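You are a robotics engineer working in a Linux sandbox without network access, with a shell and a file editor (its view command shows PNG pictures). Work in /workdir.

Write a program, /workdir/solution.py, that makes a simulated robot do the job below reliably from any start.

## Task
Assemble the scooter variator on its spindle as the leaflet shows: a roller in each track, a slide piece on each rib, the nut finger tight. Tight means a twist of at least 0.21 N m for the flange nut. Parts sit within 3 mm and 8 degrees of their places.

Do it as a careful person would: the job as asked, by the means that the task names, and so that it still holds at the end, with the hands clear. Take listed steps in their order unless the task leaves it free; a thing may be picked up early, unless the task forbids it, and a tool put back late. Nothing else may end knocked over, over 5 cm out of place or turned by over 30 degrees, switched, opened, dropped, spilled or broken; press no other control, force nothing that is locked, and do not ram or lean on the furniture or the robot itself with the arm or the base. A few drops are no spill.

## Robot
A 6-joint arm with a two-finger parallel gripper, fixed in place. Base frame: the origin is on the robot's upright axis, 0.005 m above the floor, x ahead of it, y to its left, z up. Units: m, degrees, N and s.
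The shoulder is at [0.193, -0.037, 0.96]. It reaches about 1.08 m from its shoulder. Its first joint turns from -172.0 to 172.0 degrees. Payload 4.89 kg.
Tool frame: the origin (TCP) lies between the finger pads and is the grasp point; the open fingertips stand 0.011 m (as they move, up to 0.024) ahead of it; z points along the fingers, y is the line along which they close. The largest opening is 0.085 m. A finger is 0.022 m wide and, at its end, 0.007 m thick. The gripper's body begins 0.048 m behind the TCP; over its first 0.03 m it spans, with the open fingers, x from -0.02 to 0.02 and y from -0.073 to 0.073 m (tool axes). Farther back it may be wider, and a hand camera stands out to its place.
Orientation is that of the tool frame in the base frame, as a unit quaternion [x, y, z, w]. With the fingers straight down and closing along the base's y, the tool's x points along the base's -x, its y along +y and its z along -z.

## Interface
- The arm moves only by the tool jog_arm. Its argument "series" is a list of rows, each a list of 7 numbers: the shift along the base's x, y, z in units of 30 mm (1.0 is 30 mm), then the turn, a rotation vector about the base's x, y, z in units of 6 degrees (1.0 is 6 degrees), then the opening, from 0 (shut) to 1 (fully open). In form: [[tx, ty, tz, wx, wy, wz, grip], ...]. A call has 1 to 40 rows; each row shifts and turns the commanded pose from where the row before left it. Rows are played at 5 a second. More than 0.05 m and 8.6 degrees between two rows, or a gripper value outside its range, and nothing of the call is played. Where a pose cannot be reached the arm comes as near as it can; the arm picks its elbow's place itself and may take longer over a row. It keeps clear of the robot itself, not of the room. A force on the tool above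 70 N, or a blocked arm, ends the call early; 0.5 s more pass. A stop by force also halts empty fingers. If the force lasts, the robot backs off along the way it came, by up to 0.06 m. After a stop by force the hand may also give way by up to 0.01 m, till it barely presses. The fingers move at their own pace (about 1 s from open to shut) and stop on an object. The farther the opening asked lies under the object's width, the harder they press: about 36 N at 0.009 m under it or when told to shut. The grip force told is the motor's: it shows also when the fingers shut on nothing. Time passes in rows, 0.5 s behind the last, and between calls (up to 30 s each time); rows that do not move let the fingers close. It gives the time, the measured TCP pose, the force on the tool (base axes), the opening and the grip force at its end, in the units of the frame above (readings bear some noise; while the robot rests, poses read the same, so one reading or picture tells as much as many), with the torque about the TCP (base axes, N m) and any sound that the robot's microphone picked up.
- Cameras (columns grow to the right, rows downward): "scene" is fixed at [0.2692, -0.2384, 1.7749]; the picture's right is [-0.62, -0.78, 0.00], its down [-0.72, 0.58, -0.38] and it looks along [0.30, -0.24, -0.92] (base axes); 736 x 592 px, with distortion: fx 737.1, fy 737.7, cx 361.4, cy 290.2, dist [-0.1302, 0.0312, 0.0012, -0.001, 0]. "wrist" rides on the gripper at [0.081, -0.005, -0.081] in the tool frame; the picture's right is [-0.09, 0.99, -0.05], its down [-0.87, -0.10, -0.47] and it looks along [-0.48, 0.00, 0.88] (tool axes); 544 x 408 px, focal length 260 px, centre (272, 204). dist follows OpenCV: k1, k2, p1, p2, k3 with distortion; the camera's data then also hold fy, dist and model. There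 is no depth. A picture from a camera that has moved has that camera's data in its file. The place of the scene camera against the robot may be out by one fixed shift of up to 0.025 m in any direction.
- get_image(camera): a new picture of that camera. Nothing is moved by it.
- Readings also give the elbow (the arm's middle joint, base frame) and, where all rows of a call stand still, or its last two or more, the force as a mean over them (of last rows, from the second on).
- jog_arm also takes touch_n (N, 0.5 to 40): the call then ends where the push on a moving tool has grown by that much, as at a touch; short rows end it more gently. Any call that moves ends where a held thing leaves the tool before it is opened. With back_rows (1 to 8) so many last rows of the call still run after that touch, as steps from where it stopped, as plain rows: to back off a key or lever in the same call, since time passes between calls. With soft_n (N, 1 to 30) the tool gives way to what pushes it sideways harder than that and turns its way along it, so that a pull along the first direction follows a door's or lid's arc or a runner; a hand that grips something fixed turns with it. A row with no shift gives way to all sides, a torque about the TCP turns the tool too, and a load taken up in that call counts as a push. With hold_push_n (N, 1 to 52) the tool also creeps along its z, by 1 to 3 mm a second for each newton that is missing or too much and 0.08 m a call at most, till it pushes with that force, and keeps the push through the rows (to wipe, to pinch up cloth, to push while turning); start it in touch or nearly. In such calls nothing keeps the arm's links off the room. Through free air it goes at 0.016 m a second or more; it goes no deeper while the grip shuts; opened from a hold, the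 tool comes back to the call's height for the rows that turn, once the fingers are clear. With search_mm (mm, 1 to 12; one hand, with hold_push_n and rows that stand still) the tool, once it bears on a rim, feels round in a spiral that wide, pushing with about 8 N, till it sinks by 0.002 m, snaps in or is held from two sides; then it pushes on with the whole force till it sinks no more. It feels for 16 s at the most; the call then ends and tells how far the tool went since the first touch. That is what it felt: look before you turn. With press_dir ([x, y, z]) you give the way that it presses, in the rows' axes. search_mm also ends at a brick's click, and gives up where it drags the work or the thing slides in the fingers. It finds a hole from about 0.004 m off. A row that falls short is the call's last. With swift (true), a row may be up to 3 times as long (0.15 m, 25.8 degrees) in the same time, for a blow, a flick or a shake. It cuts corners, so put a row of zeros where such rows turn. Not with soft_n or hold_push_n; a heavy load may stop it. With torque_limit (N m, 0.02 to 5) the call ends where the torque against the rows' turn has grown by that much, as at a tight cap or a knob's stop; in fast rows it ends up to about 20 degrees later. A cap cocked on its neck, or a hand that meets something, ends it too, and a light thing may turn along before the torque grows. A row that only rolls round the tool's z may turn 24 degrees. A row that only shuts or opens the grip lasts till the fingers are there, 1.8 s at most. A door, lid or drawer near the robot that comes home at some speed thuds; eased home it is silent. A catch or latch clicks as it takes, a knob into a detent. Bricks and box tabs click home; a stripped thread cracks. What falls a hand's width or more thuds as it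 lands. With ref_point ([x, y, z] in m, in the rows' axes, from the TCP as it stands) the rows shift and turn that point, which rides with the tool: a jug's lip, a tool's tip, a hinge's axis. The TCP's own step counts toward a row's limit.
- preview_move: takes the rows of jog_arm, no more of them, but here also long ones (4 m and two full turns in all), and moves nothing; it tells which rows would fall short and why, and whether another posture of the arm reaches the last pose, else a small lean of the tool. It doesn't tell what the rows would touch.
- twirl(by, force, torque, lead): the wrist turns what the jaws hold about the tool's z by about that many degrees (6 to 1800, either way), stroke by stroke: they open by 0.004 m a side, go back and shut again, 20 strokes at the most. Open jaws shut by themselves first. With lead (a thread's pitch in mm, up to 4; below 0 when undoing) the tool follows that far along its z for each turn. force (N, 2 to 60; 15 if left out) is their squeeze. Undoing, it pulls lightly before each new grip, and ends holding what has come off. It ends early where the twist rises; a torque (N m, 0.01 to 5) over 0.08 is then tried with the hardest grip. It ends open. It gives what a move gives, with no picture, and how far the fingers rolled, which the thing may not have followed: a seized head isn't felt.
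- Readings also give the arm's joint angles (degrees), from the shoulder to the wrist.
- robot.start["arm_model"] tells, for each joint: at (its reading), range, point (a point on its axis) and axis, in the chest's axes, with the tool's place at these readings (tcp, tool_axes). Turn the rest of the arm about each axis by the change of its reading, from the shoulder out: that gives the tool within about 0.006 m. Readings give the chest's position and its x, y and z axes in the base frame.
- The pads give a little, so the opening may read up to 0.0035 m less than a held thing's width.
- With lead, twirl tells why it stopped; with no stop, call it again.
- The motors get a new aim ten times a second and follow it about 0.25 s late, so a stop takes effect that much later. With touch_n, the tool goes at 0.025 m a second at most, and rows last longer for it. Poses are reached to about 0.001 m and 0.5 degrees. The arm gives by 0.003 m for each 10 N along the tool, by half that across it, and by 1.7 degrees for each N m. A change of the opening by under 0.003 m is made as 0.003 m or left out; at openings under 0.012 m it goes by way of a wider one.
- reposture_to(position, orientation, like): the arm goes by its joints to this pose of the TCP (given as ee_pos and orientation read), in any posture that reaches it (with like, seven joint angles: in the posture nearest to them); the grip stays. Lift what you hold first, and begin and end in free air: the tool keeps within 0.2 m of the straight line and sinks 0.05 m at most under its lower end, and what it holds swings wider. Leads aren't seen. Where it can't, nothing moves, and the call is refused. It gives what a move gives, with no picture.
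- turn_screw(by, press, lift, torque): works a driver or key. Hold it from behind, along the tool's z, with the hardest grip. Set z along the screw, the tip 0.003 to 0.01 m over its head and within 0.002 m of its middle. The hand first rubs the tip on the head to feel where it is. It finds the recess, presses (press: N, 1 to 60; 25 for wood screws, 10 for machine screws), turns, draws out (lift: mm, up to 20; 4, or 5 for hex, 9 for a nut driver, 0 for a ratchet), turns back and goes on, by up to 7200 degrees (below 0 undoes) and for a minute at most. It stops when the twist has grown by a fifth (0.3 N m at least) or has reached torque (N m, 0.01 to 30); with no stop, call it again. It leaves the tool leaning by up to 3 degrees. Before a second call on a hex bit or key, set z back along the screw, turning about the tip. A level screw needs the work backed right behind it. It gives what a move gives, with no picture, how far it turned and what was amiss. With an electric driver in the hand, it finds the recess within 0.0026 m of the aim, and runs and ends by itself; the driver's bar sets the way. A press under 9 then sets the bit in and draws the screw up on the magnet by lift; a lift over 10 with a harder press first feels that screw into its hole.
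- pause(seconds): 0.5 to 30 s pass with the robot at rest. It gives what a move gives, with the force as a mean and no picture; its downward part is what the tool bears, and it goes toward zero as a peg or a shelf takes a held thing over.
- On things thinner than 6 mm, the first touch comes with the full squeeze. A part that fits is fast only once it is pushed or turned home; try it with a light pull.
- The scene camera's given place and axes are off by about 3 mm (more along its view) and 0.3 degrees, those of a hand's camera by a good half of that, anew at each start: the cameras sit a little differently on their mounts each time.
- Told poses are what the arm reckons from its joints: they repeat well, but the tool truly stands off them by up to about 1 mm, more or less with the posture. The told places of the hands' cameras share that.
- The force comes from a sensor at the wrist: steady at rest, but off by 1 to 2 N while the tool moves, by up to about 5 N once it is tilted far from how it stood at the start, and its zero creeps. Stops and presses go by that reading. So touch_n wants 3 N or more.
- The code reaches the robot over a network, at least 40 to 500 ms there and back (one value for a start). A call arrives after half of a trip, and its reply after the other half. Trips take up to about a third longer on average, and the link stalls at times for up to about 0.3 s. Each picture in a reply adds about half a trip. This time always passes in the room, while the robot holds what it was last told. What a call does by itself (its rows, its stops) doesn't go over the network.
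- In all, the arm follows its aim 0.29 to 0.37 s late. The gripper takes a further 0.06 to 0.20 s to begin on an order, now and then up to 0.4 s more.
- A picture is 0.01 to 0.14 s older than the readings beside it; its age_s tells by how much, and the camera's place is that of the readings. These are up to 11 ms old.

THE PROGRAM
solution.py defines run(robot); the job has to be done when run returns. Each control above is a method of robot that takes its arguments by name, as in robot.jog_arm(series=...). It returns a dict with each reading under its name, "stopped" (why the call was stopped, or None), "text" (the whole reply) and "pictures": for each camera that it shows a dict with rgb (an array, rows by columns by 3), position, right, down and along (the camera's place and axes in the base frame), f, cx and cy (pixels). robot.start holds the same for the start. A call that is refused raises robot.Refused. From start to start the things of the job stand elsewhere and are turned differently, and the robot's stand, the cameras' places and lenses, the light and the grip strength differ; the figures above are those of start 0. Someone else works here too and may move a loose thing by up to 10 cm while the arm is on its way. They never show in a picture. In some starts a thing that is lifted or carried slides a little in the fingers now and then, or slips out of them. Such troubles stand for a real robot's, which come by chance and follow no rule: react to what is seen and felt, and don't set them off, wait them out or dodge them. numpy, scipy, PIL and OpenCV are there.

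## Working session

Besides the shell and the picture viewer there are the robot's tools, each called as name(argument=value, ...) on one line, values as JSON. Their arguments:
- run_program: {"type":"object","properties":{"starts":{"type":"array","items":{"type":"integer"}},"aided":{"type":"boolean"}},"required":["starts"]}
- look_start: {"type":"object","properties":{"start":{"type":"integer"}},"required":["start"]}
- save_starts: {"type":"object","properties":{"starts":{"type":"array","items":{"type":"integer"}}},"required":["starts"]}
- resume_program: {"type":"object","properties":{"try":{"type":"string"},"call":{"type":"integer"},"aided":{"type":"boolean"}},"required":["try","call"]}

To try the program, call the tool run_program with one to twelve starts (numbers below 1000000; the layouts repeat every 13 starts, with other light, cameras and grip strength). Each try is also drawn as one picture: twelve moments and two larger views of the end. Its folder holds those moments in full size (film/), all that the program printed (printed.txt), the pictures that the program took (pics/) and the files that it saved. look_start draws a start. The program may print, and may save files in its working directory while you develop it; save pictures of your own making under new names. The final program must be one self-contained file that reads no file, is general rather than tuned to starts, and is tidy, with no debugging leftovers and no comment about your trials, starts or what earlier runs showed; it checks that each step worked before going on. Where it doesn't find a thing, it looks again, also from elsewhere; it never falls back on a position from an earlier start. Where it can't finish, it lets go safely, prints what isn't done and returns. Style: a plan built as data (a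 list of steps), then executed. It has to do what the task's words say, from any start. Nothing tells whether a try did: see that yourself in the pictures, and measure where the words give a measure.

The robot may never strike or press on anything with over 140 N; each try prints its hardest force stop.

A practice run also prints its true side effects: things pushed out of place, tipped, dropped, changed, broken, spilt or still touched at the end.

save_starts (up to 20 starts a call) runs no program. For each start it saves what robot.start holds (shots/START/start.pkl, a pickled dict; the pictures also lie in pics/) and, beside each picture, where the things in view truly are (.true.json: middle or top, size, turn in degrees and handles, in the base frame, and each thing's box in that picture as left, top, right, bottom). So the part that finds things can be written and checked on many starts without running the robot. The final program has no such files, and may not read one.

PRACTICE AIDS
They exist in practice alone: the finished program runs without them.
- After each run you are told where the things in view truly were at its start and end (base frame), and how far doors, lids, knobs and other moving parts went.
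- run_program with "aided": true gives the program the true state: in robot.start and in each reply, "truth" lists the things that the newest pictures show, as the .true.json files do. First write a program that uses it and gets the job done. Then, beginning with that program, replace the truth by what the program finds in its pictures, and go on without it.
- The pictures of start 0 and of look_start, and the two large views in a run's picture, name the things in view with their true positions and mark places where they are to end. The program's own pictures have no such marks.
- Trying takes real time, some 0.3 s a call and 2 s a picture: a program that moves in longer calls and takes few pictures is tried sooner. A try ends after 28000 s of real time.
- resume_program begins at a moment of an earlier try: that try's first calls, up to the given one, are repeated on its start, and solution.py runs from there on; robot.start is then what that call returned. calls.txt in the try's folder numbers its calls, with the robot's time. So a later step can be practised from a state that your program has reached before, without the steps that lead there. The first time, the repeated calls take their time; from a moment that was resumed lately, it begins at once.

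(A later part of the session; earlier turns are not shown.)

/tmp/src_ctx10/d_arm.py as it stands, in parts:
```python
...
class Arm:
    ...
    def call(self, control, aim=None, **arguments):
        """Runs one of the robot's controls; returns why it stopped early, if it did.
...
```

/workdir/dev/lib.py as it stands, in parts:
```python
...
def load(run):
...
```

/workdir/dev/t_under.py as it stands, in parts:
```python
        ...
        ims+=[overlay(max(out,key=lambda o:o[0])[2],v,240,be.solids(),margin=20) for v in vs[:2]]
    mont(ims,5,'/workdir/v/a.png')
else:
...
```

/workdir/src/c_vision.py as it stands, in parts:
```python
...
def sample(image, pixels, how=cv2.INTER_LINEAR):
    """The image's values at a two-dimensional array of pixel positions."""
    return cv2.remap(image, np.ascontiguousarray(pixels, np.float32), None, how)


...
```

View /workdir/runs/040_start128/film.png

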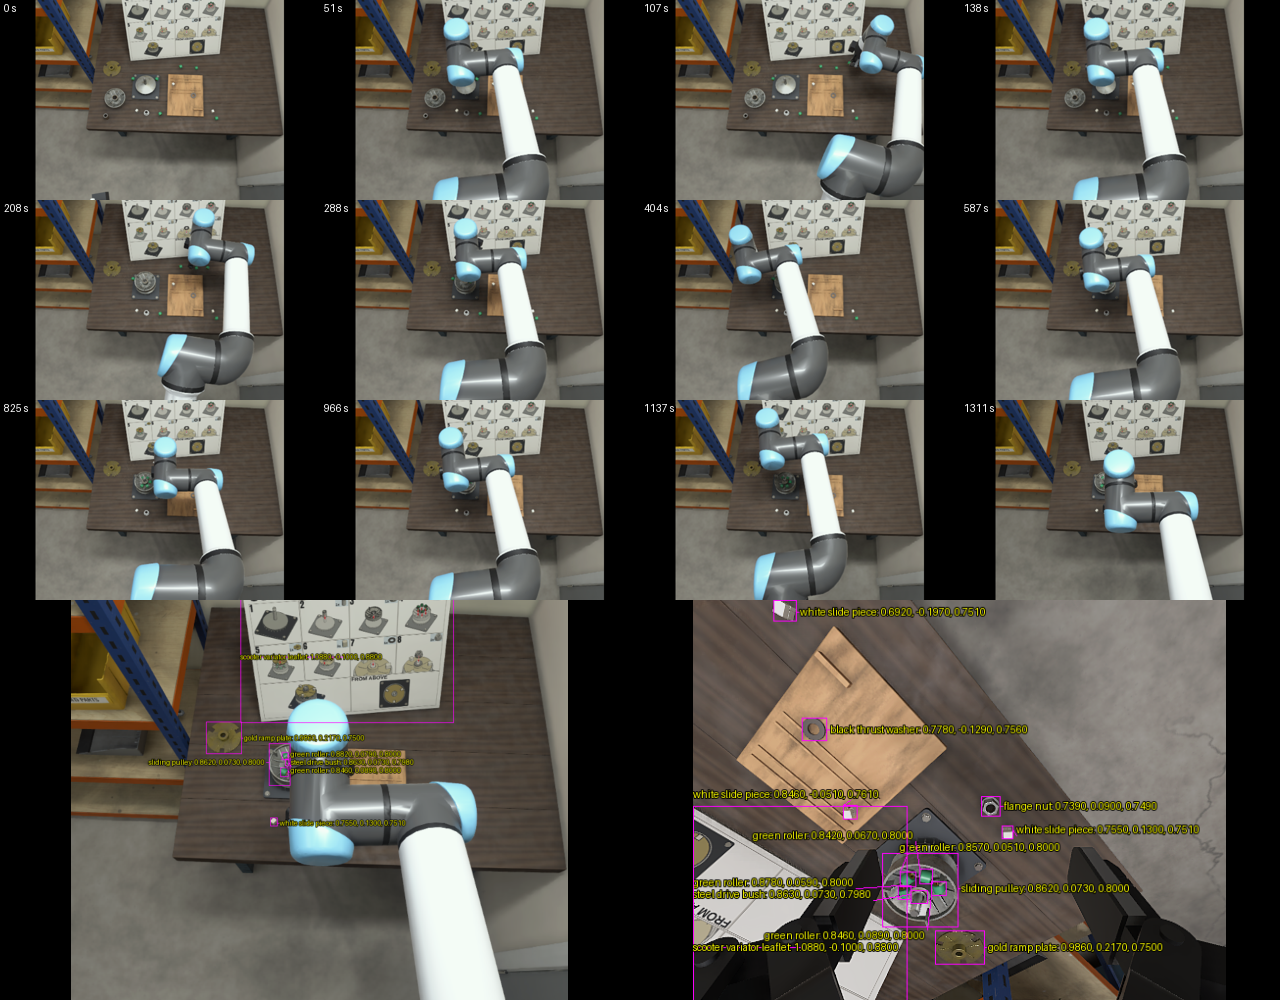

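run_program(starts=[135,136,137,138,139,140,141,142,143,144], aided=false)

```text
start 135: the program ran to its end; ended at 1036 s after 565 calls; force stops 0; side effects: none; picture: runs/041_start135/film.png
truly, at the start (base frame, m): steel drive bush middle [0.72, 0.281, 0.751], turned -45.0 degrees; sliding pulley middle [0.784, 0.385, 0.753], turned -64.0 degrees; green roller middle [0.848, 0.114, 0.742], turned 0.0 degrees; green roller middle [0.804, 0.148, 0.742], turned 11.0 degrees; green roller middle [0.945, -0.092, 0.742], turned 176.0 degrees; green roller middle [0.942, 0.216, 0.747], turned 133.0 degrees; green roller middle [0.976, -0.026, 0.742], turned 4.0 degrees; green roller middle [0.825, 0.027, 0.752], turned 23.0 degrees; gold ramp plate middle [0.959, 0.374, 0.741], turned -95.0 degrees; white slide piece middle [0.794, 0.196, 0.742], turned 25.0 degrees; white slide piece middle [0.716, 0.192, 0.742], turned -86.0 degrees; white slide piece middle [0.811, 0.07, 0.752], turned 38.0 degrees; black thrust washer middle [0.875, 0.041, 0.747], turned -117.0 degrees; flange nut middle [0.855, 0.3, 0.74], turned 28.0 degrees
truly, at the end (base frame, m): sliding pulley middle [0.888, 0.202, 0.792], turned -94.0 degrees; green roller middle [0.869, 0.214, 0.792], turned -34.0 degrees; gold ramp plate middle [0.888, 0.202, 0.813], turned -94.0 degrees; white slide piece middle [0.903, 0.169, 0.81], turned -64.0 degrees; white slide piece middle [0.851, 0.204, 0.81], turned 176.0 degrees; white slide piece middle [0.908, 0.232, 0.81], turned 55.0 degrees; black thrust washer middle [0.887, 0.202, 0.821], turned -102.0 degrees; flange nut middle [0.888, 0.202, 0.828], turned -160.0 degrees; scooter variator leaflet middle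 [1.153, 0.121, 0.862], turned -87.0 degrees
ramp plate over the ribs: the part slipped out of the fingers; trying again
slide piece 2 onto a rib: the fingers did not close on the part as planned; trying again
slide piece 3 onto a rib: the part slipped out of the fingers; trying again
The variator is assembled and its nut is tight.

start 136: the program ran to its end; ended at 1246 s after 648 calls; force stops 0; side effects: none; picture: runs/041_start136/film.png
truly, at the start (base frame, m): steel drive bush middle [0.717, 0.271, 0.764], turned -63.0 degrees; sliding pulley middle [0.754, 0.411, 0.766], turned 13.0 degrees; green roller middle [0.686, -0.066, 0.755], turned 65.0 degrees; green roller middle [0.748, 0.211, 0.755], turned 94.0 degrees; green roller middle [0.989, -0.016, 0.755], turned -35.0 degrees; green roller middle [0.673, 0.125, 0.755], turned -59.0 degrees; green roller middle [0.665, 0.011, 0.755], turned 128.0 degrees; green roller middle [0.703, 0.241, 0.755], turned -120.0 degrees; gold ramp plate middle [0.907, 0.385, 0.754], turned -102.0 degrees; white slide piece middle [0.659, 0.214, 0.755], turned -134.0 degrees; white slide piece middle [0.823, -0.061, 0.755], turned -144.0 degrees; white slide piece middle [0.938, 0.19, 0.755], turned -126.0 degrees; black thrust washer middle [0.852, 0.026, 0.761], turned -76.0 degrees; flange nut middle [0.865, 0.311, 0.753], turned 120.0 degrees
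truly, at the end (base frame, m): sliding pulley middle [0.853, 0.228, 0.805], turned 20.0 degrees; gold ramp plate middle [0.853, 0.228, 0.826], turned -100.0 degrees; white slide piece middle [0.877, 0.257, 0.824], turned 50.0 degrees; white slide piece middle [0.817, 0.235, 0.824], turned 169.0 degrees; white slide piece middle [0.866, 0.194, 0.824], turned -69.0 degrees; black thrust washer middle [0.853, 0.228, 0.834], turned -61.0 degrees; flange nut middle [0.853, 0.228, 0.842], turned -132.0 degrees; scooter variator leaflet middle [1.119, 0.228, 0.87], turned -91.0 degrees
roller 5 into a track: the part slipped out of the fingers; trying again
ramp plate over the ribs: the part slipped out of the fingers; trying again
slide piece 1 onto a rib: the part slipped out of the fingers; trying again
slide piece 2 onto a rib: the part slipped out of the fingers; trying again
The variator is assembled and its nut is tight.

start 137: the program ran to its end; ended at 956 s after 467 calls; force stops 0; side effects: none; picture: runs/041_start137/film.png
truly, at the start (base frame, m): steel drive bush middle [0.684, 0.228, 0.751], turned -46.0 degrees; sliding pulley middle [0.73, 0.341, 0.754], turned 169.0 degrees; green roller middle [0.62, 0.099, 0.742], turned -2.0 degrees; green roller middle [0.818, 0.015, 0.752], turned -10.0 degrees; green roller middle [0.656, -0.16, 0.742], turned -165.0 degrees; green roller middle [0.835, 0.293, 0.742], turned 34.0 degrees; green roller middle [0.92, 0.194, 0.742], turned 1.0 degrees; green roller middle [0.865, 0.215, 0.748], turned 18.0 degrees; gold ramp plate middle [0.84, 0.358, 0.741], turned -30.0 degrees; white slide piece middle [0.656, 0.259, 0.742], turned 134.0 degrees; white slide piece middle [0.663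, -0.104, 0.742], turned -94.0 degrees; white slide piece middle [0.656, 0.146, 0.742], turned -94.0 degrees; black thrust washer middle [0.778, 0.046, 0.748], turned -113.0 degrees; flange nut middle [0.692, 0.186, 0.74], turned -144.0 degrees
truly, at the end (base frame, m): sliding pulley middle [0.813, 0.191, 0.793], turned 136.0 degrees; gold ramp plate middle [0.812, 0.191, 0.814], turned 16.0 degrees; white slide piece middle [0.839, 0.218, 0.811], turned 46.0 degrees; white slide piece middle [0.823, 0.155, 0.811], turned -72.0 degrees; white slide piece middle [0.777, 0.2, 0.811], turned 166.0 degrees; black thrust washer middle [0.813, 0.191, 0.822], turned -97.0 degrees; flange nut middle [0.813, 0.191, 0.83], turned -36.0 degrees; scooter variator leaflet middle [1.065, 0.114, 0.857], turned -95.0 degrees
drive bush onto the spindle: the drive bush is not where it was seen; trying again
The variator is assembled and its nut is tight.

start 138: the program ran to its end; ended at 1093 s after 574 calls; force stops 0; side effects: none; picture: runs/041_start138/film.png
truly, at the start (base frame, m): steel drive bush middle [0.315, 0.598, 0.752], turned -74.0 degrees; sliding pulley middle [0.123, 0.493, 0.754], turned 177.0 degrees; green roller middle [0.212, 0.553, 0.743], turned -59.0 degrees; green roller middle [0.128, 0.768, 0.743], turned 38.0 degrees; green roller middle [0.247, 0.579, 0.743], turned -94.0 degrees; green roller middle [0.406, 0.875, 0.743], turned 148.0 degrees; green roller middle [0.329, 0.794, 0.753], turned -76.0 degrees; green roller middle [0.259, 0.627, 0.743], turned 5.0 degrees; gold ramp plate middle [-0.007, 0.565, 0.742], turned 37.0 degrees; white slide piece middle [0.129, 0.594, 0.749], turned -21.0 degrees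; white slide piece middle [0.072, 0.708, 0.743], turned 178.0 degrees; white slide piece middle [0.31, 0.919, 0.743], turned -80.0 degrees; black thrust washer middle [0.268, 0.732, 0.749], turned 40.0 degrees; flange nut middle [0.452, 0.829, 0.742], turned 164.0 degrees; scooter variator leaflet middle [-0.013, 0.854, 0.862], turned 63.0 degrees
truly, at the end (base frame, m): sliding pulley middle [0.153, 0.642, 0.792], turned 170.0 degrees; gold ramp plate middle [0.153, 0.642, 0.812], turned 49.0 degrees; white slide piece middle [0.159, 0.677, 0.81], turned 80.0 degrees; white slide piece middle [0.181, 0.619, 0.81], turned -39.0 degrees; flange nut middle [0.153, 0.643, 0.828], turned -75.0 degrees; scooter variator leaflet middle [-0.013, 0.854, 0.862], turned 63.0 degrees
The variator is assembled and its nut is tight.

start 139: the program ran to its end; ended at 1058 s after 518 calls; force stops 0; side effects: none; picture: runs/041_start139/film.png
truly, at the start (base frame, m): steel drive bush middle [0.54, -0.319, 0.767], turned 90.0 degrees; sliding pulley middle [0.542, -0.225, 0.769], turned 127.0 degrees; green roller middle [0.67, -0.376, 0.763], turned -167.0 degrees; green roller middle [0.648, -0.206, 0.76], turned 48.0 degrees; green roller middle [0.533, -0.554, 0.767], turned -126.0 degrees; green roller middle [0.494, -0.452, 0.757], turned 57.0 degrees; green roller middle [0.713, -0.418, 0.758], turned 136.0 degrees; green roller middle [0.409, -0.436, 0.758], turned 2.0 degrees; gold ramp plate middle [0.688, -0.221, 0.757], turned -91.0 degrees; white slide piece middle [0.448, -0.5, 0.758], turned 62.0 degrees; white slide piece middle [0.494, -0.431, 0.756], turned 41.0 degrees; white slide piece middle [0.482, -0.358,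 0.758], turned 75.0 degrees; black thrust washer middle [0.571, -0.613, 0.763], turned -73.0 degrees; flange nut middle [0.495, -0.399, 0.756], turned -112.0 degrees
truly, at the end (base frame, m): sliding pulley middle [0.611, -0.408, 0.808], turned 148.0 degrees; gold ramp plate middle [0.611, -0.409, 0.83], turned -92.0 degrees; white slide piece middle [0.574, -0.407, 0.828], turned 177.0 degrees; white slide piece middle [0.629, -0.441, 0.828], turned -62.0 degrees; white slide piece middle [0.631, -0.376, 0.828], turned 58.0 degrees; black thrust washer middle [0.611, -0.408, 0.838], turned -118.0 degrees; flange nut middle [0.611, -0.408, 0.846], turned -45.0 degrees; scooter variator leaflet middle [0.863, -0.442, 0.879], turned -90.0 degrees
roller 4 into a track: the part slipped out of the fingers; trying again
roller 4 into a track: the part slipped out of the fingers; trying again
The variator is assembled and its nut is tight.

start 140: the program ran to its end; ended at 895 s after 458 calls; force stops 0; side effects: none; picture: runs/041_start140/film.png
truly, at the start (base frame, m): steel drive bush middle [0.771, 0.212, 0.758], turned 152.0 degrees; sliding pulley middle [0.664, 0.215, 0.76], turned -13.0 degrees; green roller middle [0.903, 0.204, 0.749], turned -160.0 degrees; green roller middle [0.695, -0.17, 0.749], turned 114.0 degrees; green roller middle [0.791, -0.081, 0.759], turned -30.0 degrees; green roller middle [0.923, 0.167, 0.749], turned -144.0 degrees; green roller middle [0.756, 0.124, 0.755], turned 96.0 degrees; green roller middle [0.718, 0.123, 0.749], turned -152.0 degrees; gold ramp plate middle [0.821, 0.28, 0.748], turned -76.0 degrees; white slide piece middle [0.805, 0.249, 0.752], turned 86.0 degrees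; white slide piece middle [0.937, -0.181, 0.75], turned 135.0 degrees; white slide piece middle [0.631, 0.114, 0.75], turned -145.0 degrees; black thrust washer middle [0.862, -0.028, 0.755], turned -111.0 degrees; flange nut middle [0.916, 0.099, 0.748], turned 25.0 degrees
truly, at the end (base frame, m): sliding pulley middle [0.808, 0.11, 0.798], turned -75.0 degrees; gold ramp plate middle [0.807, 0.11, 0.818], turned -75.0 degrees; white slide piece middle [0.816, 0.144, 0.816], turned 76.0 degrees; white slide piece middle [0.833, 0.085, 0.816], turned -45.0 degrees; white slide piece middle [0.773, 0.1, 0.816], turned -165.0 degrees; black thrust washer middle [0.807, 0.11, 0.826], turned -42.0 degrees; flange nut middle [0.807, 0.11, 0.834], turned -76.0 degrees; scooter variator leaflet middle [1.071, 0.149, 0.879], turned -71.0 degrees
The variator is assembled and its nut is tight.

start 141: the program ran to its end; ended at 878 s after 479 calls; force stops 0; side effects: none; picture: runs/041_start141/film.png
truly, at the start (base frame, m): steel drive bush middle [0.749, 0.264, 0.76], turned -64.0 degrees; sliding pulley middle [0.825, 0.216, 0.762], turned -106.0 degrees; green roller middle [0.934, -0.104, 0.751], turned -168.0 degrees; green roller middle [0.887, 0.018, 0.756], turned -122.0 degrees; green roller middle [0.907, 0.126, 0.756], turned -110.0 degrees; green roller middle [0.658, -0.206, 0.751], turned 179.0 degrees; green roller middle [0.914, -0.175, 0.751], turned 4.0 degrees; green roller middle [0.723, 0.031, 0.751], turned 107.0 degrees; gold ramp plate middle [0.986, 0.217, 0.75], turned -103.0 degrees; white slide piece middle [0.692, -0.197, 0.751], turned 6.0 degrees; white slide piece middle [0.755, 0.13, 0.751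], turned 129.0 degrees; white slide piece middle [0.846, -0.051, 0.761], turned -142.0 degrees; black thrust washer middle [0.778, -0.129, 0.756], turned -120.0 degrees; flange nut middle [0.739, 0.09, 0.749], turned 112.0 degrees
truly, at the end (base frame, m): sliding pulley middle [0.863, 0.073, 0.8], turned -105.0 degrees; gold ramp plate middle [0.863, 0.072, 0.821], turned -105.0 degrees; white slide piece middle [0.889, 0.099, 0.819], turned 45.0 degrees; white slide piece middle [0.828, 0.082, 0.819], turned 164.0 degrees; white slide piece middle [0.872, 0.038, 0.819], turned -75.0 degrees; black thrust washer middle [0.863, 0.072, 0.829], turned -105.0 degrees; flange nut middle [0.863, 0.072, 0.837], turned -177.0 degrees; scooter variator leaflet middle [1.088, -0.1, 0.88], turned -95.0 degrees
The variator is assembled and its nut is tight.

start 142: the simulator could not run this start; take another

start 143: the program ran to its end; ended at 1850 s after 739 calls; force stops 0; side effects: none; picture: runs/041_start143/film.png
truly, at the start (base frame, m): steel drive bush middle [0.586, -0.378, 0.752], turned -45.0 degrees; sliding pulley middle [0.801, -0.302, 0.754], turned -142.0 degrees; green roller middle [0.571, -0.734, 0.743], turned 92.0 degrees; green roller middle [0.581, -0.429, 0.741], turned 68.0 degrees; green roller middle [0.639, -0.581, 0.743], turned -100.0 degrees; green roller middle [0.735, -0.324, 0.743], turned 19.0 degrees; green roller middle [0.464, -0.704, 0.743], turned 125.0 degrees; green roller middle [0.693, -0.295, 0.743], turned -176.0 degrees; gold ramp plate middle [0.845, -0.398, 0.742], turned -64.0 degrees; white slide piece middle [0.737, -0.534, 0.743], turned 177.0 degrees; white slide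 piece middle [0.662, -0.313, 0.743], turned 65.0 degrees; white slide piece middle [0.648, -0.28, 0.743], turned -17.0 degrees; black thrust washer middle [0.513, -0.529, 0.748], turned -158.0 degrees; flange nut middle [0.519, -0.37, 0.741], turned -50.0 degrees
truly, at the end (base frame, m): steel drive bush middle [0.692, -0.441, 0.79], turned -54.0 degrees; sliding pulley middle [0.692, -0.44, 0.793], turned -143.0 degrees; green roller middle [0.673, -0.432, 0.793], turned 157.0 degrees; green roller middle [0.712, -0.448, 0.793], turned 157.0 degrees; green roller middle [0.695, -0.461, 0.793], turned 98.0 degrees; green roller middle [0.709, -0.427, 0.793], turned 36.0 degrees; green roller middle [0.675, -0.453, 0.793], turned -143.0 degrees; green roller middle [0.69, -0.419, 0.794], turned 102.0 degrees; gold ramp plate middle [0.845, -0.398, 0.742], turned -64.0 degrees; white slide piece middle [0.737, -0.534, 0.743], turned 177.0 degrees; white slide piece middle [0.662, -0.313, 0.743], turned 65.0 degrees; white slide piece middle [0.648, -0.28, 0.743], turned -17.0 degrees; black thrust washer middle [0.513, -0.529, 0.748], turned -158.0 degrees; flange nut middle [0.519, -0.37, 0.741], turned -50.0 degrees; scooter variator leaflet middle [0.844, -0.647, 0.875], turned -142.0 degrees
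sliding pulley over the bush: the fingers met something on the way down; trying again
roller 4 into a track: the part slipped out of the fingers; trying again
roller 6 into a track: the part slipped out of the fingers; trying again
count the rollers: a roller has left its seat; trying again
count the rollers: the roller lies where the fingers cannot take it; trying again
count the rollers: the fingers met something on the way down; trying again
count the rollers: the fingers met something on the way down; trying again
count the rollers: the roller lies where the fingers cannot take it; trying again
count the rollers: the roller lies where the fingers cannot take it; trying again
count the rollers: the roller lies where the fingers cannot take it; trying again
count the rollers: the roller lies where the fingers cannot take it; trying again
count the rollers: the roller lies where the fingers cannot take it; trying again
count the rollers: the roller lies where the fingers cannot take it; trying again
count the rollers: the roller lies where the fingers cannot take it; trying again
count the rollers: the roller lies where the fingers cannot take it; trying again
Stopped: 12 attempts came to nothing
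Not done: count the rollers; ramp plate over the ribs; slide piece 1 onto a rib; slide piece 2 onto a rib; slide piece 3 onto a rib; count the slide pieces; thrust washer onto the spindle; flange nut on and finger tight; take the hand clear

start 144: the program ran to its end; ended at 857 s after 477 calls; force stops 0; side effects: none; picture: runs/041_start144/film.png
truly, at the start (base frame, m): steel drive bush middle [0.787, -0.077, 0.764], turned 10.0 degrees; sliding pulley middle [0.686, 0.299, 0.766], turned 136.0 degrees; green roller middle [0.869, 0.126, 0.755], turned 58.0 degrees; green roller middle [0.663, 0.2, 0.755], turned 177.0 degrees; green roller middle [0.697, -0.172, 0.755], turned 112.0 degrees; green roller middle [0.567, 0.05, 0.755], turned -171.0 degrees; green roller middle [0.757, -0.113, 0.755], turned -134.0 degrees; green roller middle [0.843, 0.051, 0.755], turned 169.0 degrees; gold ramp plate middle [0.835, 0.359, 0.754], turned 45.0 degrees; white slide piece middle [0.653, -0.061, 0.765], turned -161.0 degrees; white slide piece middle [0.545, -0.018, 0.755], turned 156.0 degrees; white slide piece middle [0.599, 0.316, 0.755], turned 56.0 degrees; black thrust washer middle [0.695, -0.035, 0.762], turned -109.0 degrees; flange nut middle [0.643, 0.421, 0.753], turned 150.0 degrees
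truly, at the end (base frame, m): sliding pulley middle [0.745, 0.185, 0.803], turned 142.0 degrees; gold ramp plate middle [0.746, 0.184, 0.824], turned 22.0 degrees; white slide piece middle [0.758, 0.151, 0.821], turned -69.0 degrees; white slide piece middle [0.767, 0.212, 0.821], turned 52.0 degrees; white slide piece middle [0.71, 0.189, 0.821], turned 172.0 degrees; black thrust washer middle [0.745, 0.184, 0.831], turned -105.0 degrees; flange nut middle [0.745, 0.184, 0.839], turned -104.0 degrees; scooter variator leaflet middle [0.992, 0.084, 0.878], turned -99.0 degrees
thrust washer onto the spindle: the part slipped out of the fingers; trying again
The variator is assembled and its nut is tight.
```

```bash
cd /workdir && ls runs/041_start143 runs/041_start143/film; ls runs/041_start143/pics | wc -l; cat runs/041_start143/printed.txt | head -20; grep -n -E "left the tool|get_image" runs/041_start143/calls.txt | sed -n 1,100p | cut -c1-110 | awk 'NR>25'
```

```text
runs/041_start143:
calls.txt
film
film.png
pics
printed.txt
solution.py

runs/041_start143/film:
00_0s.png
01_48s.png
02_119s.png
03_218s.png
04_312s.png
05_433s.png
06_607s.png
07_834s.png
08_1089s.png
09_1370s.png
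10_1605s.png
11_1850s.png
524
sliding pulley over the bush: the fingers met something on the way down; trying again
roller 4 into a track: the part slipped out of the fingers; trying again
roller 6 into a track: the part slipped out of the fingers; trying again
count the rollers: a roller has left its seat; trying again
count the rollers: the roller lies where the fingers cannot take it; trying again
count the rollers: the fingers met something on the way down; trying again
count the rollers: the fingers met something on the way down; trying again
count the rollers: the roller lies where the fingers cannot take it; trying again
count the rollers: the roller lies where the fingers cannot take it; trying again
count the rollers: the roller lies where the fingers cannot take it; trying again
count the rollers: the roller lies where the fingers cannot take it; trying again
count the rollers: the roller lies where the fingers cannot take it; trying again
count the rollers: the roller lies where the fingers cannot take it; trying again
count the rollers: the roller lies where the fingers cannot take it; trying again
count the rollers: the roller lies where the fingers cannot take it; trying again
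Stopped: 12 attempts came to nothing
Not done: count the rollers; ramp plate over the ribs; slide piece 1 onto a rib; slide piece 2 onto a rib; slide piece 3 onto a rib; count the slide pieces; thrust washer onto the spindle; flange nut on and finger tight; take the hand clear
72:72 185.1 s get_image
74:74 218.1 s get_image
76:76 220.9 s get_image
85:85 237.2 s get_image
88:88 244.3 s get_image
101:101 270.4 s get_image
103:103 273.1 s get_image
105:105 278.5 s get_image
107:107 281.3 s get_image
115:115 295.0 s get_image
118:118 302.3 s get_image
132:132 327.4 s get_image
134:134 330.1 s get_image
136:136 335.1 s get_image
138:138 337.8 s get_image
144:144 348.7 s get_image
147:147 355.6 s get_image
157:157 374.0 s get_image
159:159 376.5 s get_image
171:171 400.2 s get_image
173:173 403.1 s get_image
175:175 410.2 s get_image
177:177 412.9 s get_image
183:183 423.6 s get_image
186:186 433.0 s get_image
195:195 450.6 s get_image
197:197 453.4 s get_image
210:210 479.1 s get_image
212:212 481.9 s get_image
214:214 487.4 s get_image
216:216 489.9 s get_image
222:222 500.2 s get_image
225:225 510.4 s get_image
251:251 552.9 s get_image
253:253 555.5 s get_image
255:255 558.3 s get_image
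257:257 560.8 s get_image
259:259 563.5 s get_image
261:261 566.0 s get_image
263:263 576.3 s get_image
265:265 578.9 s get_image
272:272 593.4 s get_image
274:274 596.1 s get_image
283:283 617.0 s get_image
285:285 619.8 s get_image
287:287 624.8 s get_image
289:289 627.4 s get_image
295:295 638.4 s get_image
298:298 646.0 s get_image
312:312 670.2 s get_image
314:314 673.6 s get_image
316:316 677.6 s get_image
318:318 681.2 s get_image
324:324 693.2 s get_image
332:332 714.7 s get_image
334:334 717.2 s get_image
336:336 719.8 s get_image
338:338 723.1 s get_image
344:344 734.4 s get_image
351:351 754.7 s get_image
353:353 757.2 s get_image
355:355 760.0 s get_image
357:357 762.4 s get_image
359:359 765.2 s get_image
361:361 768.6 s get_image
363:363 776.8 s get_image
365:365 779.2 s get_image
367:367 781.6 s get_image
369:369 784.9 s get_image
375:375 796.4 s get_image
378:378 808.3 s get_image
386:386 825.4 s get_image
388:388 828.4 s get_image
390:390 832.4 s get_image
392:392 834.9 s get_image
```

```bash
cd /workdir && cat src/e_bench.py
```

```text
# ------------------------------------------------------------------ the bench and what lies on it

GLIMPSED, FOUND, SURE = 0.42, 0.48, 0.62      # qualities of a fit
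LOOSE = dict(shift=(3, 3, 2), twist=(5, 5, 10))


def shades(rgb):
    """Brightness and two hues, on scales on which like steps are alike to tell."""
    return np.log(rgb + 12) @ (CHANNELS.T * np.float32([1, 3, 3]))


def tint(part, views):
    body = 0.75 * part.hull() + 0.25 * part.centre()
    return shades(np.median(np.vstack([view.colours(body) for view in views]), 0))


class Chart:
    """Top-down maps of the bench round the spindle, drawn from several views."""
    CELL, CORNER, SIZE = 1.25, np.array([-380.0, -320.0]), (760, 500)

    def __init__(self, frame, views):
        self.frame, self.views, self.edge_maps = frame, views, {}

    def place(self, row, column, height=0.0):
        u, v, height = np.broadcast_arrays(column * self.CELL, row * self.CELL, height)
        return self.frame.to_world(np.stack([u, v, height], -1) + [*self.CORNER, 0])

    def near(self, point, radius):
        """Which cells lie that near to the point."""
        return np.linalg.norm((self.place(*np.indices(self.SIZE[::-1])) - point)[..., :2], axis=2) < radius

    def draw(self, height, feature, screen=None):
        """A feature of the pictures beside the screen, laid on the plane at that height; steep views count most."""
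        cells = np.float32([[0, 0], [1, 0], [0, 1]])
        rows, columns = np.mgrid[:self.SIZE[1]:10, :self.SIZE[0]:10] + 5
        total, weight = 0.0, 1e-3
        for view in self.views:
            origin, right, up = view.camera.to_local(self.place(cells[:, 1], cells[:, 0], height))
            lens = np.array([[view.focal[0], 0, view.middle[0]], [0, view.focal[1], view.middle[1]], UP])
            image, free = (cv2.warpPerspective(source, lens @ np.c_[right - origin, up - origin, origin],
                                               self.SIZE, flags=cv2.INTER_LINEAR | cv2.WARP_INVERSE_MAP)
                           for source in (view.rgb, view.free_beside(screen.rims()) if screen else view.free))
            sight = view.camera.p - self.place(rows, columns, height)
            steep = unit(sight)[..., 2] ** 5 * (sight @ view.camera.axes[:, 2] < 0)
            share = np.float32(cv2.resize(steep, self.SIZE) * cv2.erode(free, np.ones((7, 7))))[..., None]
            total, weight = total + share * np.atleast_3d(feature(np.float32(image))), weight + share
        return np.squeeze(total / weight)

    def edges(self, height):
        def directions(rgb):
            image = cv2.GaussianBlur(rgb @ CHANNELS.T, (0, 0), 0.6)
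            return edge_field(cv2.Scharr(image, -1, 1, 0) / 32, cv2.Scharr(image, -1, 0, 1) / 32)

        height = 2.5 * round(height / 2.5)
        if height not in self.edge_maps:
            self.edge_maps[height] = self.draw(height, directions)
        return self.edge_maps[height]

    def outline(self, points, normals, height):
        """How well a level outline matches the edges, for each place of its origin."""
        half = int(abs(points).max() / self.CELL) + 2
        kernel = np.zeros((2 * half + 1, 2 * half + 1, 2), np.float32)
        (x, y), cells = normals.T[:2], np.round(points / self.CELL).astype(int) + half
        np.add.at(kernel, (cells[:, 1], cells[:, 0]), np.c_[x * x - y * y, 2 * x * y] / len(points))
        return sum(cv2.filter2D(self.edges(height)[..., i], -1, kernel[..., i],
                                borderType=cv2.BORDER_CONSTANT) for i in (0, 1))

    def views_of(self, point):
        """The nearest and steepest views that show the point."""
        return sorted((view for view in self.views if view.shows(point)[0]),
                      key=lambda view: np.linalg.norm((view.camera.p - point) * [1.5, 1.5, 1]))[:5]

    def colours(self):
        """The bench's shades where it is in sight, blurred to the size of a small part."""
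        image = self.draw(12, shades, VARIATOR.placed(self.frame, 1.05))
        unseen = cv2.dilate(np.uint8(image[..., 0] < 2), np.ones((9, 9)))
        return np.where(unseen[..., None], np.nan, ring_mean(image, 0, 6 / self.CELL))

    def spots(self, image, radius, inner, outer):
        """How much a round patch stands out from a ring about it."""
        return ring_mean(image, 0, radius / self.CELL) - ring_mean(image, inner / self.CELL, outer / self.CELL)

    def signs(self, kind, scale, lift):
        """How much each place looks like such a part, lying lift above the bench."""
        if kind is ROLLER:
            green = self.draw(lift + 10, lambda rgb: np.maximum(
                np.log((rgb[..., 1] + 12) / (np.maximum(rgb[..., 0], rgb[..., 2]) + 12)), 0))
            return self.spots(green, 5, 11, 15)
        if kind is SLIDER:
            white = self.draw(lift + 12, lambda rgb: rgb.min(2))
            return self.spots(cv2.morphologyEx(white, cv2.MORPH_TOPHAT, np.ones((19, 19))), 4, 12, 16)
        out = np.array([heading(a) for a in range(0, 360, 3)])
        return np.mean([self.outline(out * r * scale, out, z * scale + lift) for r, z in kind.rings], 0)


def oddness(colours):
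    """How much each place on a chart differs from most of its surroundings."""
    gaps = [np.linalg.norm(colours - np.roll(colours, step, (0, 1)), axis=2)
            for step in np.int32(COMPASS[:, :2] * 26 / Chart.CELL)]
    return np.nan_to_num(np.sort(gaps, 0)[4])


def find_board(chart):
    edges = BOARD.edges
    at, = peaks(chart.outline(edges[:, :2], np.cross(edges[:, 3:6], UP), 10), 1, 1)
    return fit(Part(BOARD, Pose(chart.place(*at), chart.frame.axes), 1.0), chart.views,
               shift=(5, 5, 0.01), growth=0.02)


def find_leaflet(chart):
    """The leaflet as a slab that leans back from its foot, and the two ends of that foot."""
    white = chart.draw(3, lambda rgb: rgb.min(2))
    white[:int((90 - chart.CORNER[1]) / chart.CELL)] = 0
    sheet = cv2.morphologyEx(np.uint8(white > 0.65 * np.percentile(white, 98)), cv2.MORPH_OPEN, np.ones((5, 25)))
    columns = np.flatnonzero(sheet.any(0))
    if len(columns) < 80:
        return [], []
    foot = chart.place(sheet.argmax(0)[columns], columns)
    dx, dy, x, y = cv2.fitLine(np.float32(foot[:, :2]), cv2.DIST_L1, 0, 0.01, 0.01).ravel()
    along = np.array([dx, dy, 0]) * np.sign(np.array([dx, dy, 0]) @ chart.frame.axes[:, 0])
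    edge = Pose([x, y, chart.frame.p[2]], turn(UP * bearing(along)))
    spread = edge.to_local(foot)
    left, right = np.percentile(spread[abs(spread[:, 1]) <= np.median(abs(spread[:, 1])) + 5, 0], (0, 100))
    slab = edge @ Pose([(left + right) / 2, 0, 0], turn(-EX * 30)) @ Pose([0, 60, -10])
    return [Solid(slab, 340, 0, ((right - left) / 2 + 10, 60))], [edge.to_world(EX * x) for x in (left, right)]


def find_rack(chart):
    """The rack beside the bench, as a wall through the near face of its blue post."""
    ground = chart.place(*np.mgrid[:chart.SIZE[1]:2, :chart.SIZE[0]:2])
    blue, seen = 0, 1
    for view, height in itertools.product(chart.views, range(0, 260, 40)):
        pixels = view.project(ground + UP * height)
        rgb, free = sample(view.rgb, pixels).astype(int), sample(view.free, pixels, cv2.INTER_NEAREST) > 0
        blue, seen = blue + (free & (rgb[..., 2] > 1.5 * rgb[..., 0] + 5)), seen + free
    post = chart.frame.to_local(ground[(blue > 0.7 * seen) & (seen > 4)])
    post = post[abs(post[:, 0]) > 2 * BASE_HALF]
    if len(post) < 20:
        return []
    face = post[abs(post[:, 0]).argsort()[2]]
    return [block((200, 400), -100, 900, face[:2] + [200 * np.sign(face[0]), 370]).placed(chart.frame, 1)]


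def taken(point, parts):
    """Whether one of the parts is in that place already."""
    return any(solid.distance(point) < (-1 if part.kind.large else 2)
               or (apart(point, part.centre()) < 8 and solid.distance(point) < 6 and part.kind is not BOARD)
               for part in parts for solid in part.solids())


class Bench:
    """What is known of the workplace: the fixed things, the loose parts and the fitted ones."""

    def __init__(self, base, views):
        self.base, self.scale = base, base.scale
        self.frame = Pose(base.pose.p, turn(UP * base.pose.yaw))
        self.loose, self.fitted, self.doubted = [], [], []
        self.tints = {}               # of each kind, as it was first seen
        chart = Chart(self.frame, views)
        self.first_colours = chart.colours()
        board, (leaflet, leaflet_foot) = find_board(chart), find_leaflet(chart)
        self.walls = leaflet + find_rack(chart)
        self.fixed = [base, board] if board.quality > FOUND else [base]
        self.top = block((2000, 2000), -200, 0).placed(self.frame, 1)
        self.recess = RECESS.placed(self.frame, self.scale)
        self.footprints = [*leaflet_foot, *np.vstack([part.hull() for part in self.fixed])]

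    def things(self, but=None):
        return [part for part in self.fixed + self.fitted + self.loose if part is not but]

    def solids(self, but=None):
        return [solid for part in self.things(but) for solid in part.solids()]

    def stack(self):
        return [solid for part in [self.base] + self.fitted for solid in part.solids()]

    def obstacles(self, but=None):
        """What the hand has to avoid; it goes under the disc only for a part that lies there."""
        return self.solids(but) + self.walls + [self.top] + ([] if but and self.way_out(but).any() else [self.recess])

    def way_out(self, part):
        """The shift that a part needs to come out from under the disc."""
        return heading(bearing(part.centre() - self.frame.p)) * 11 * (clearance(part.hull(), [self.recess]) < 0.5)

    def mounted(self, kind):
        return [part for part in self.fitted if part.kind is kind]

    def ground(self, point, but=None):
        """The spot on which a part would rest there."""
        ceiling = self.recess.height - 1 if self.recess.distance(point) < 1 else 100
        column = np.array([[*point[:2], self.frame.p[2] + z] for z in np.arange(0, ceiling, 0.2)])
        inside = np.any([solid.distance(column) <= 0 for part in self.things(but) if part.kind.large
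                         for solid in part.solids()], 0)
        return column[max(np.flatnonzero(inside), default=0)]

    def bedded(self, washer):
        """The washer as it would rest there; pictures tell its height and lean less well."""
        spots = np.vstack([COMPASS * radius for radius in np.linspace(7, WASHER.radius, 5) * self.scale])
        heights = [self.ground(washer.pose.p + spot)[2] for spot in spots]
        x, y, z = linprog(UP, -(spots + UP), np.negative(heights), bounds=(None, None)).x
        pose = Pose([*washer.pose.p[:2], z + WASHER.high * self.scale], swing(UP, unit(np.array([-x, -y, 1]))))
        print("  bedded", pose.p - washer.pose.p, "%.1f" % angle_between(pose.axes[:, 2], washer.upmost()), self.fixed[-1].pose.to_local(pose.p) / self.fixed[-1].scale)  #DBG
        plausible = abs(pose.p[2] - washer.pose.p[2]) < 2.5 and angle_between(pose.axes[:, 2], washer.upmost()) < 7
        return washer.at(pose) if plausible else washer

    def uneven(self, point):
        """Whether the point is over the pulley or the plate, on which nothing lies level."""
        return any(part.kind in (PULLEY, PLATE) and apart(part.pose.p, point) < part.kind.radius
                   and point[2] > part.foot() - 5 for part in self.things())

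    def recognise(self, kind, point, views, reach=5.0, but=None):
        """The best explanation of the views by such a part, lying anyhow near the point."""
        guesses = ways_to_lie(kind, self.scale, self.ground(point, but))
        if self.uneven(point) and not kind.large:
            guesses += ways_to_lodge(kind, self.scale, self.ground(point, but))
        return best_fit(guesses, views, reach, self.solids(but), keep=3 + len(guesses) // 50, **LOOSE)

    def misgivings(self, part, views):
        """What speaks against a find: it is sunk in or leans on nothing, has a strange colour, or misled before."""
        hull, firm = part.hull(), [self.top, *(solid for other in self.fixed for solid in other.solids())]
        sunk = max(0, -clearance(hull, firm) - 3, (self.ground(part.centre()) - part.centre())[2])
        raised_side = hull[np.argsort(hull[:, :2] @ part.upmost()[:2])[:len(hull) * 2 // 5]]
        afloat = (part.kind is WASHER) * max(0, clearance(raised_side, self.obstacles(part), 7) - 3)
        shade = tint(part, views)
        strange = 0 if part.kind.large else abs(shade - self.tints.get(part.kind, shade)).max()
        doubts = sum(other.kind is part.kind and taken(part.centre(), [other]) for other in self.doubted)
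        return 0.04 * sunk + 0.05 * afloat + 0.3 * max(strange - 0.5, 0) + 0.15 * doubts

    def doubt(self, part):
        """Forgets a loose part that was not what it seemed, or not there."""
        if part in self.loose:
            self.loose.remove(part)
            self.doubted.append(part)

    def inside(self, points):
        """How far each point lies inside the area on which the things of the job have stood."""
        sides = ConvexHull(np.array(self.footprints)[:, :2]).equations
        return -(points[..., :2] @ sides[:, :2].T + sides[:, 2]).max(-1)

    def take_stock(self, views, wanted):
        """Checks the loose parts it knows and looks for the others; wanted counts them by kind.

        Parts in plain sight come first. The rest may lie anyhow, most likely where the bench has changed.
        """
        chart = Chart(self.frame, views)
        self.loose = [part for part in self.loose if wanted[part.kind] and part.quality > FOUND and best_fit(
            [part], chart.views_of(part.centre()), 3, self.solids(part), **LOOSE).quality > GLIMPSED]
        ground, colours = chart.place(*np.indices(chart.SIZE[::-1])), chart.colours()
        back = self.frame.to_local(self.footprints)[:, 1].max() + 5
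        odd = oddness(colours) * (self.inside(ground) > -70) * (self.frame.to_local(ground)[..., 1] < back)
        new = np.minimum(odd, oddness(colours - self.first_colours))
        others = peaks(new + 0.2 * odd, 15 / chart.CELL, 24)
        likely = np.where(chart.near(self.frame.p, PULLEY.radius), 0.1, np.minimum(new, 0.25))
        for least, more, bonus in ((SURE, [], 0 * new), (GLIMPSED, others, likely)):
            for kind in (PULLEY, PLATE, ROLLER, BUSH, NUT, WASHER, SLIDER):
                count = wanted[kind] - sum(part.kind is kind for part in self.loose)
                if count > 0:
                    cells = self.promising(kind, wanted[kind] + 7, chart) + more
                    self.gather(kind, count, least, chart, {cell: bonus[cell] for cell in cells})
        for part in self.loose:
            self.tints.setdefault(part.kind, tint(part, chart.views_of(part.centre()) or views))
            self.footprints += [part.centre()] if part.quality > FOUND else []
        print("stock", [(p.kind.name[:6], round(p.quality, 2)) for p in self.loose if p.quality < 0.6], len(self.loose), "of", sum(wanted.values()))  #DBG

    def promising(self, kind, count, chart):
        """The cells that look most like such a part: so many on the bench, and a few on the work."""
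        on_bench = np.max([chart.signs(kind, self.scale, lift) for lift in (0, 5, 10)], 0)
        on_work = chart.signs(kind, self.scale, self.ground(self.frame.to_world([26, 0, 100]))[2] - self.frame.p[2])
        work = chart.near(self.frame.p, PULLEY.radius)
        vacant = work & ~np.any([chart.near(part.centre(), 12) for part in [self.base] + self.fitted], 0)
        return peaks(on_bench * ~work, 11 / chart.CELL, count) + peaks(on_work * vacant, 8 / chart.CELL, 4)

    def gather(self, kind, count, least, chart, cells):
        """Examines the cells, each with its bonus, and adds up to count finds of at least that merit."""
        merits = {}
        for cell, bonus in cells.items():
            spot = self.ground(chart.place(*cell, 100))
            views = chart.views_of(spot + UP * 8)
            if len(views) > 1 and not taken(spot + UP * 4, self.things()):
                part = self.recognise(kind, spot, views)
                part.quality -= self.misgivings(part, views)
                merits[part] = part.quality + bonus
                _cand(self, part, bonus, self.misgivings(part, views), least)  #DBG
            if len(self.distinct(merits, SURE + max(cells.values()))) >= count:
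                break
        self.loose += self.distinct(merits, least)[:count]

    def round_disc(self, step):
        """Spots under the disc's rim, so many degrees apart."""
        return [self.frame.to_world((heading(a) * RECESS.radius + UP * BASE_TOP) * self.scale)
                for a in range(0, 360, step)]

    def gather_under_disc(self, kind, views):
        """Adds the best find of that kind, if there is one, from views all round the disc."""
        merits = {}
        for spot in self.round_disc(10):
            outward = bearing(spot - self.frame.p)
            near = sorted(views, key=lambda view: abs(wrap(bearing(view.camera.p - spot) - outward)))[:2]
            part = self.recognise(kind, spot, near, 7)
            part.quality = merits[part] = part.quality - self.misgivings(part, near)
            _cand(self, part, 0, self.misgivings(part, near[:2]), FOUND)  #DBG
        print("  under disc", sorted(np.round(list(merits.values()), 2))[-4:])  #DBG
        self.loose += self.distinct(merits, FOUND)[:1]

    def distinct(self, merits, least):
        """The finds of at least that merit that clash with nothing known or better; the best first."""
        found = []
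        for part in sorted(merits, key=merits.get, reverse=True):
            if merits[part] > least and not taken(part.centre(), self.things() + found):
                found.append(part)
        return found

    def free_spots(self, part):
        """Clear places on the bench top for a part, the roomiest and nearest first."""
        spots = self.frame.to_world([[u, v, 0] for u in range(-300, 400, 15) for v in range(-240, 240, 15)])
        inside = self.inside(spots)
        room = np.min([solid.distance(spots + UP * 2) for solid in self.solids() + self.walls], 0) - part.kind.radius
        merit = (np.minimum(room, 35) + 0.6 * np.minimum(inside, 50)
                 - 0.03 * np.linalg.norm(spots - part.centre(), axis=1))
        return [spots[i] for i in np.argsort(-merit) if inside[i] > 5 and room[i] > 4]
```

```bash
cd /workdir && sed -n 318,420p runs/041_start143/calls.txt | cut -c1-100 | awk '{printf "%s | ", $0} NR%4==0{print ""}'; ls runs/041_start143/pics | grep png | sed -n 60,100p | tr '\n' ' '
```

```text
318 681.2 s get_image | 319 684.3 s jog_arm | 320 685.8 s jog_arm | 321 687.8 s jog_arm | 
322 690.2 s jog_arm | 323 692.8 s jog_arm | 324 693.2 s get_image | 325 695.5 s jog_arm | 
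326 700.8 s jog_arm | 327 702.5 s jog_arm | 328 704.5 s jog_arm | 329 706.3 s jog_arm | 
330 708.3 s jog_arm | 331 714.3 s jog_arm | 332 714.7 s get_image | 333 716.8 s jog_arm | 
334 717.2 s get_image | 335 719.5 s jog_arm | 336 719.8 s get_image | 337 722.8 s jog_arm | 
338 723.1 s get_image | 339 726.0 s jog_arm | 340 727.4 s jog_arm | 341 729.9 s jog_arm | 
342 731.8 s jog_arm | 343 734.0 s jog_arm | 344 734.4 s get_image | 345 736.8 s jog_arm | 
346 744.0 s jog_arm | 347 745.6 s jog_arm | 348 747.1 s jog_arm | 349 752.3 s jog_arm | 
350 754.2 s jog_arm | 351 754.7 s get_image | 352 756.9 s jog_arm | 353 757.2 s get_image | 
354 759.5 s jog_arm | 355 760.0 s get_image | 356 762.0 s jog_arm | 357 762.4 s get_image | 
358 764.6 s jog_arm | 359 765.2 s get_image | 360 768.1 s jog_arm | 361 768.6 s get_image | 
362 776.3 s jog_arm | 363 776.8 s get_image | 364 778.9 s jog_arm | 365 779.2 s get_image | 
366 781.1 s jog_arm | 367 781.6 s get_image | 368 784.4 s jog_arm | 369 784.9 s get_image | 
370 788.1 s jog_arm | 371 789.6 s jog_arm | 372 792.0 s jog_arm | 373 793.9 s jog_arm | 
374 796.0 s jog_arm | 375 796.4 s get_image | 376 798.6 s jog_arm | 377 807.8 s jog_arm | 
378 808.3 s get_image | 379 810.2 s jog_arm | 380 811.6 s jog_arm | 381 813.7 s jog_arm | 
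382 816.1 s jog_arm | 383 817.7 s jog_arm | 384 819.9 s jog_arm | 385 825.0 s jog_arm | 
386 825.4 s get_image | 387 828.0 s jog_arm | 388 828.4 s get_image | 389 832.0 s jog_arm | 
390 832.4 s get_image | 391 834.5 s jog_arm | 392 834.9 s get_image | 393 838.4 s jog_arm | 
394 838.9 s get_image | 395 841.6 s jog_arm | 396 842.1 s get_image | 397 849.1 s jog_arm | 
398 849.5 s get_image | 399 851.6 s jog_arm | 400 852.0 s get_image | 401 860.5 s jog_arm | 
402 861.0 s get_image | 403 863.0 s jog_arm | 404 863.4 s get_image | 405 869.0 s jog_arm | 
406 870.3 s jog_arm | 407 870.7 s get_image | 408 872.9 s jog_arm | 409 873.3 s get_image | 
410 875.7 s jog_arm | 411 876.2 s get_image | 412 878.4 s jog_arm | 413 878.8 s get_image | 
414 882.0 s jog_arm | 415 882.4 s get_image | 416 884.4 s jog_arm | 417 884.8 s get_image | 
418 909.2 s jog_arm | 419 909.6 s get_image | 420 911.7 s jog_arm | 259_wrist.png 286_wrist.png 288_wrist.png 290_wrist.png 292_wrist.png 294_wrist.png 296_wrist.png 299_wrist.png 301_wrist.png 308_wrist.png 310_wrist.png 320_wrist.png 322_wrist.png 324_wrist.png 326_wrist.png 332_wrist.png 336_wrist.png 350_wrist.png 352_wrist.png 355_wrist.png 357_wrist.png 363_wrist.png 372_wrist.png 374_wrist.png 376_wrist.png 378_wrist.png 384_wrist.png 392_wrist.png 394_wrist.png 396_wrist.png 398_wrist.png 400_wrist.png 402_wrist.png 404_wrist.png 406_wrist.png 408_wrist.png 410_wrist.png 417_wrist.png 420_wrist.png 428_wrist.png 430_wrist.png 
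```

```bash
cd /workdir && cat > dev/crop.py <<'EOF'
"""crop.py RUN x y z call... : crops of the pictures of these calls round a point (m)."""
import sys, os, json, glob, numpy as np, cv2
run = '/workdir/runs/' + sys.argv[1]
P = np.array(list(map(float, sys.argv[2:5])))
calls = [int(l.split()[0]) for l in open(run + '/calls.txt') if 'get_image' in l]
pics = sorted(glob.glob(run + '/pics/*.png'), key=lambda f: int(os.path.basename(f).split('_')[0]))
pics = pics[len(pics) - len(calls):]
R, Z = float(os.environ.get('M', 55)), int(os.environ.get('Z', 400))
out = []
for c in map(int, sys.argv[5:]):
    f = pics[calls.index(c)]
    j = json.load(open(f[:-4] + '.json'))
    cam = j.get('camera', j)
    im = cv2.imread(f)
    d = P - np.array(cam['position'])
    z = d @ cam['along']
    fx = cam.get('f', cam.get('fx'))
    u, v = cam['cx'] + fx * (d @ cam['right']) / z, cam['cy'] + fx * (d @ cam['down']) / z
    r = fx * R / 1000 / z
    M = np.array([[Z / 2 / r, 0, Z / 2 - u * Z / 2 / r], [0, Z / 2 / r, Z / 2 - v * Z / 2 / r]])
    t = cv2.warpAffine(im, M, (Z, Z), flags=cv2.INTER_CUBIC)
    cv2.putText(t, str(c), (4, 16), 0, 0.55, (0, 255, 255), 1)
    out.append(t)
n = int(os.environ.get('C', 4))
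out += [0 * out[0]] * (-len(out) % n)
os.makedirs('/workdir/v', exist_ok=True)
cv2.imwrite('/workdir/v/a.png', np.vstack([np.hstack(out[i:i + n]) for i in range(0, len(out), n)]))
EOF
cat runs/041_start143/pics/392_wrist.json | head -c 600; python3 dev/crop.py 041_start143 0.692 -0.44 0.793 312 314 386 388 390 392 394 396 398 400 402 404
```

```text
{"position": [0.3455, -0.4144, 1.0368], "right": [0.7529, 0.6568, -0.0432], "down": [0.59, -0.6443, 0.4867], "along": [0.2918, -0.3919, -0.8725], "f": 217.9, "cx": 272.0, "cy": 204.0, "age_s": 0.048}
```

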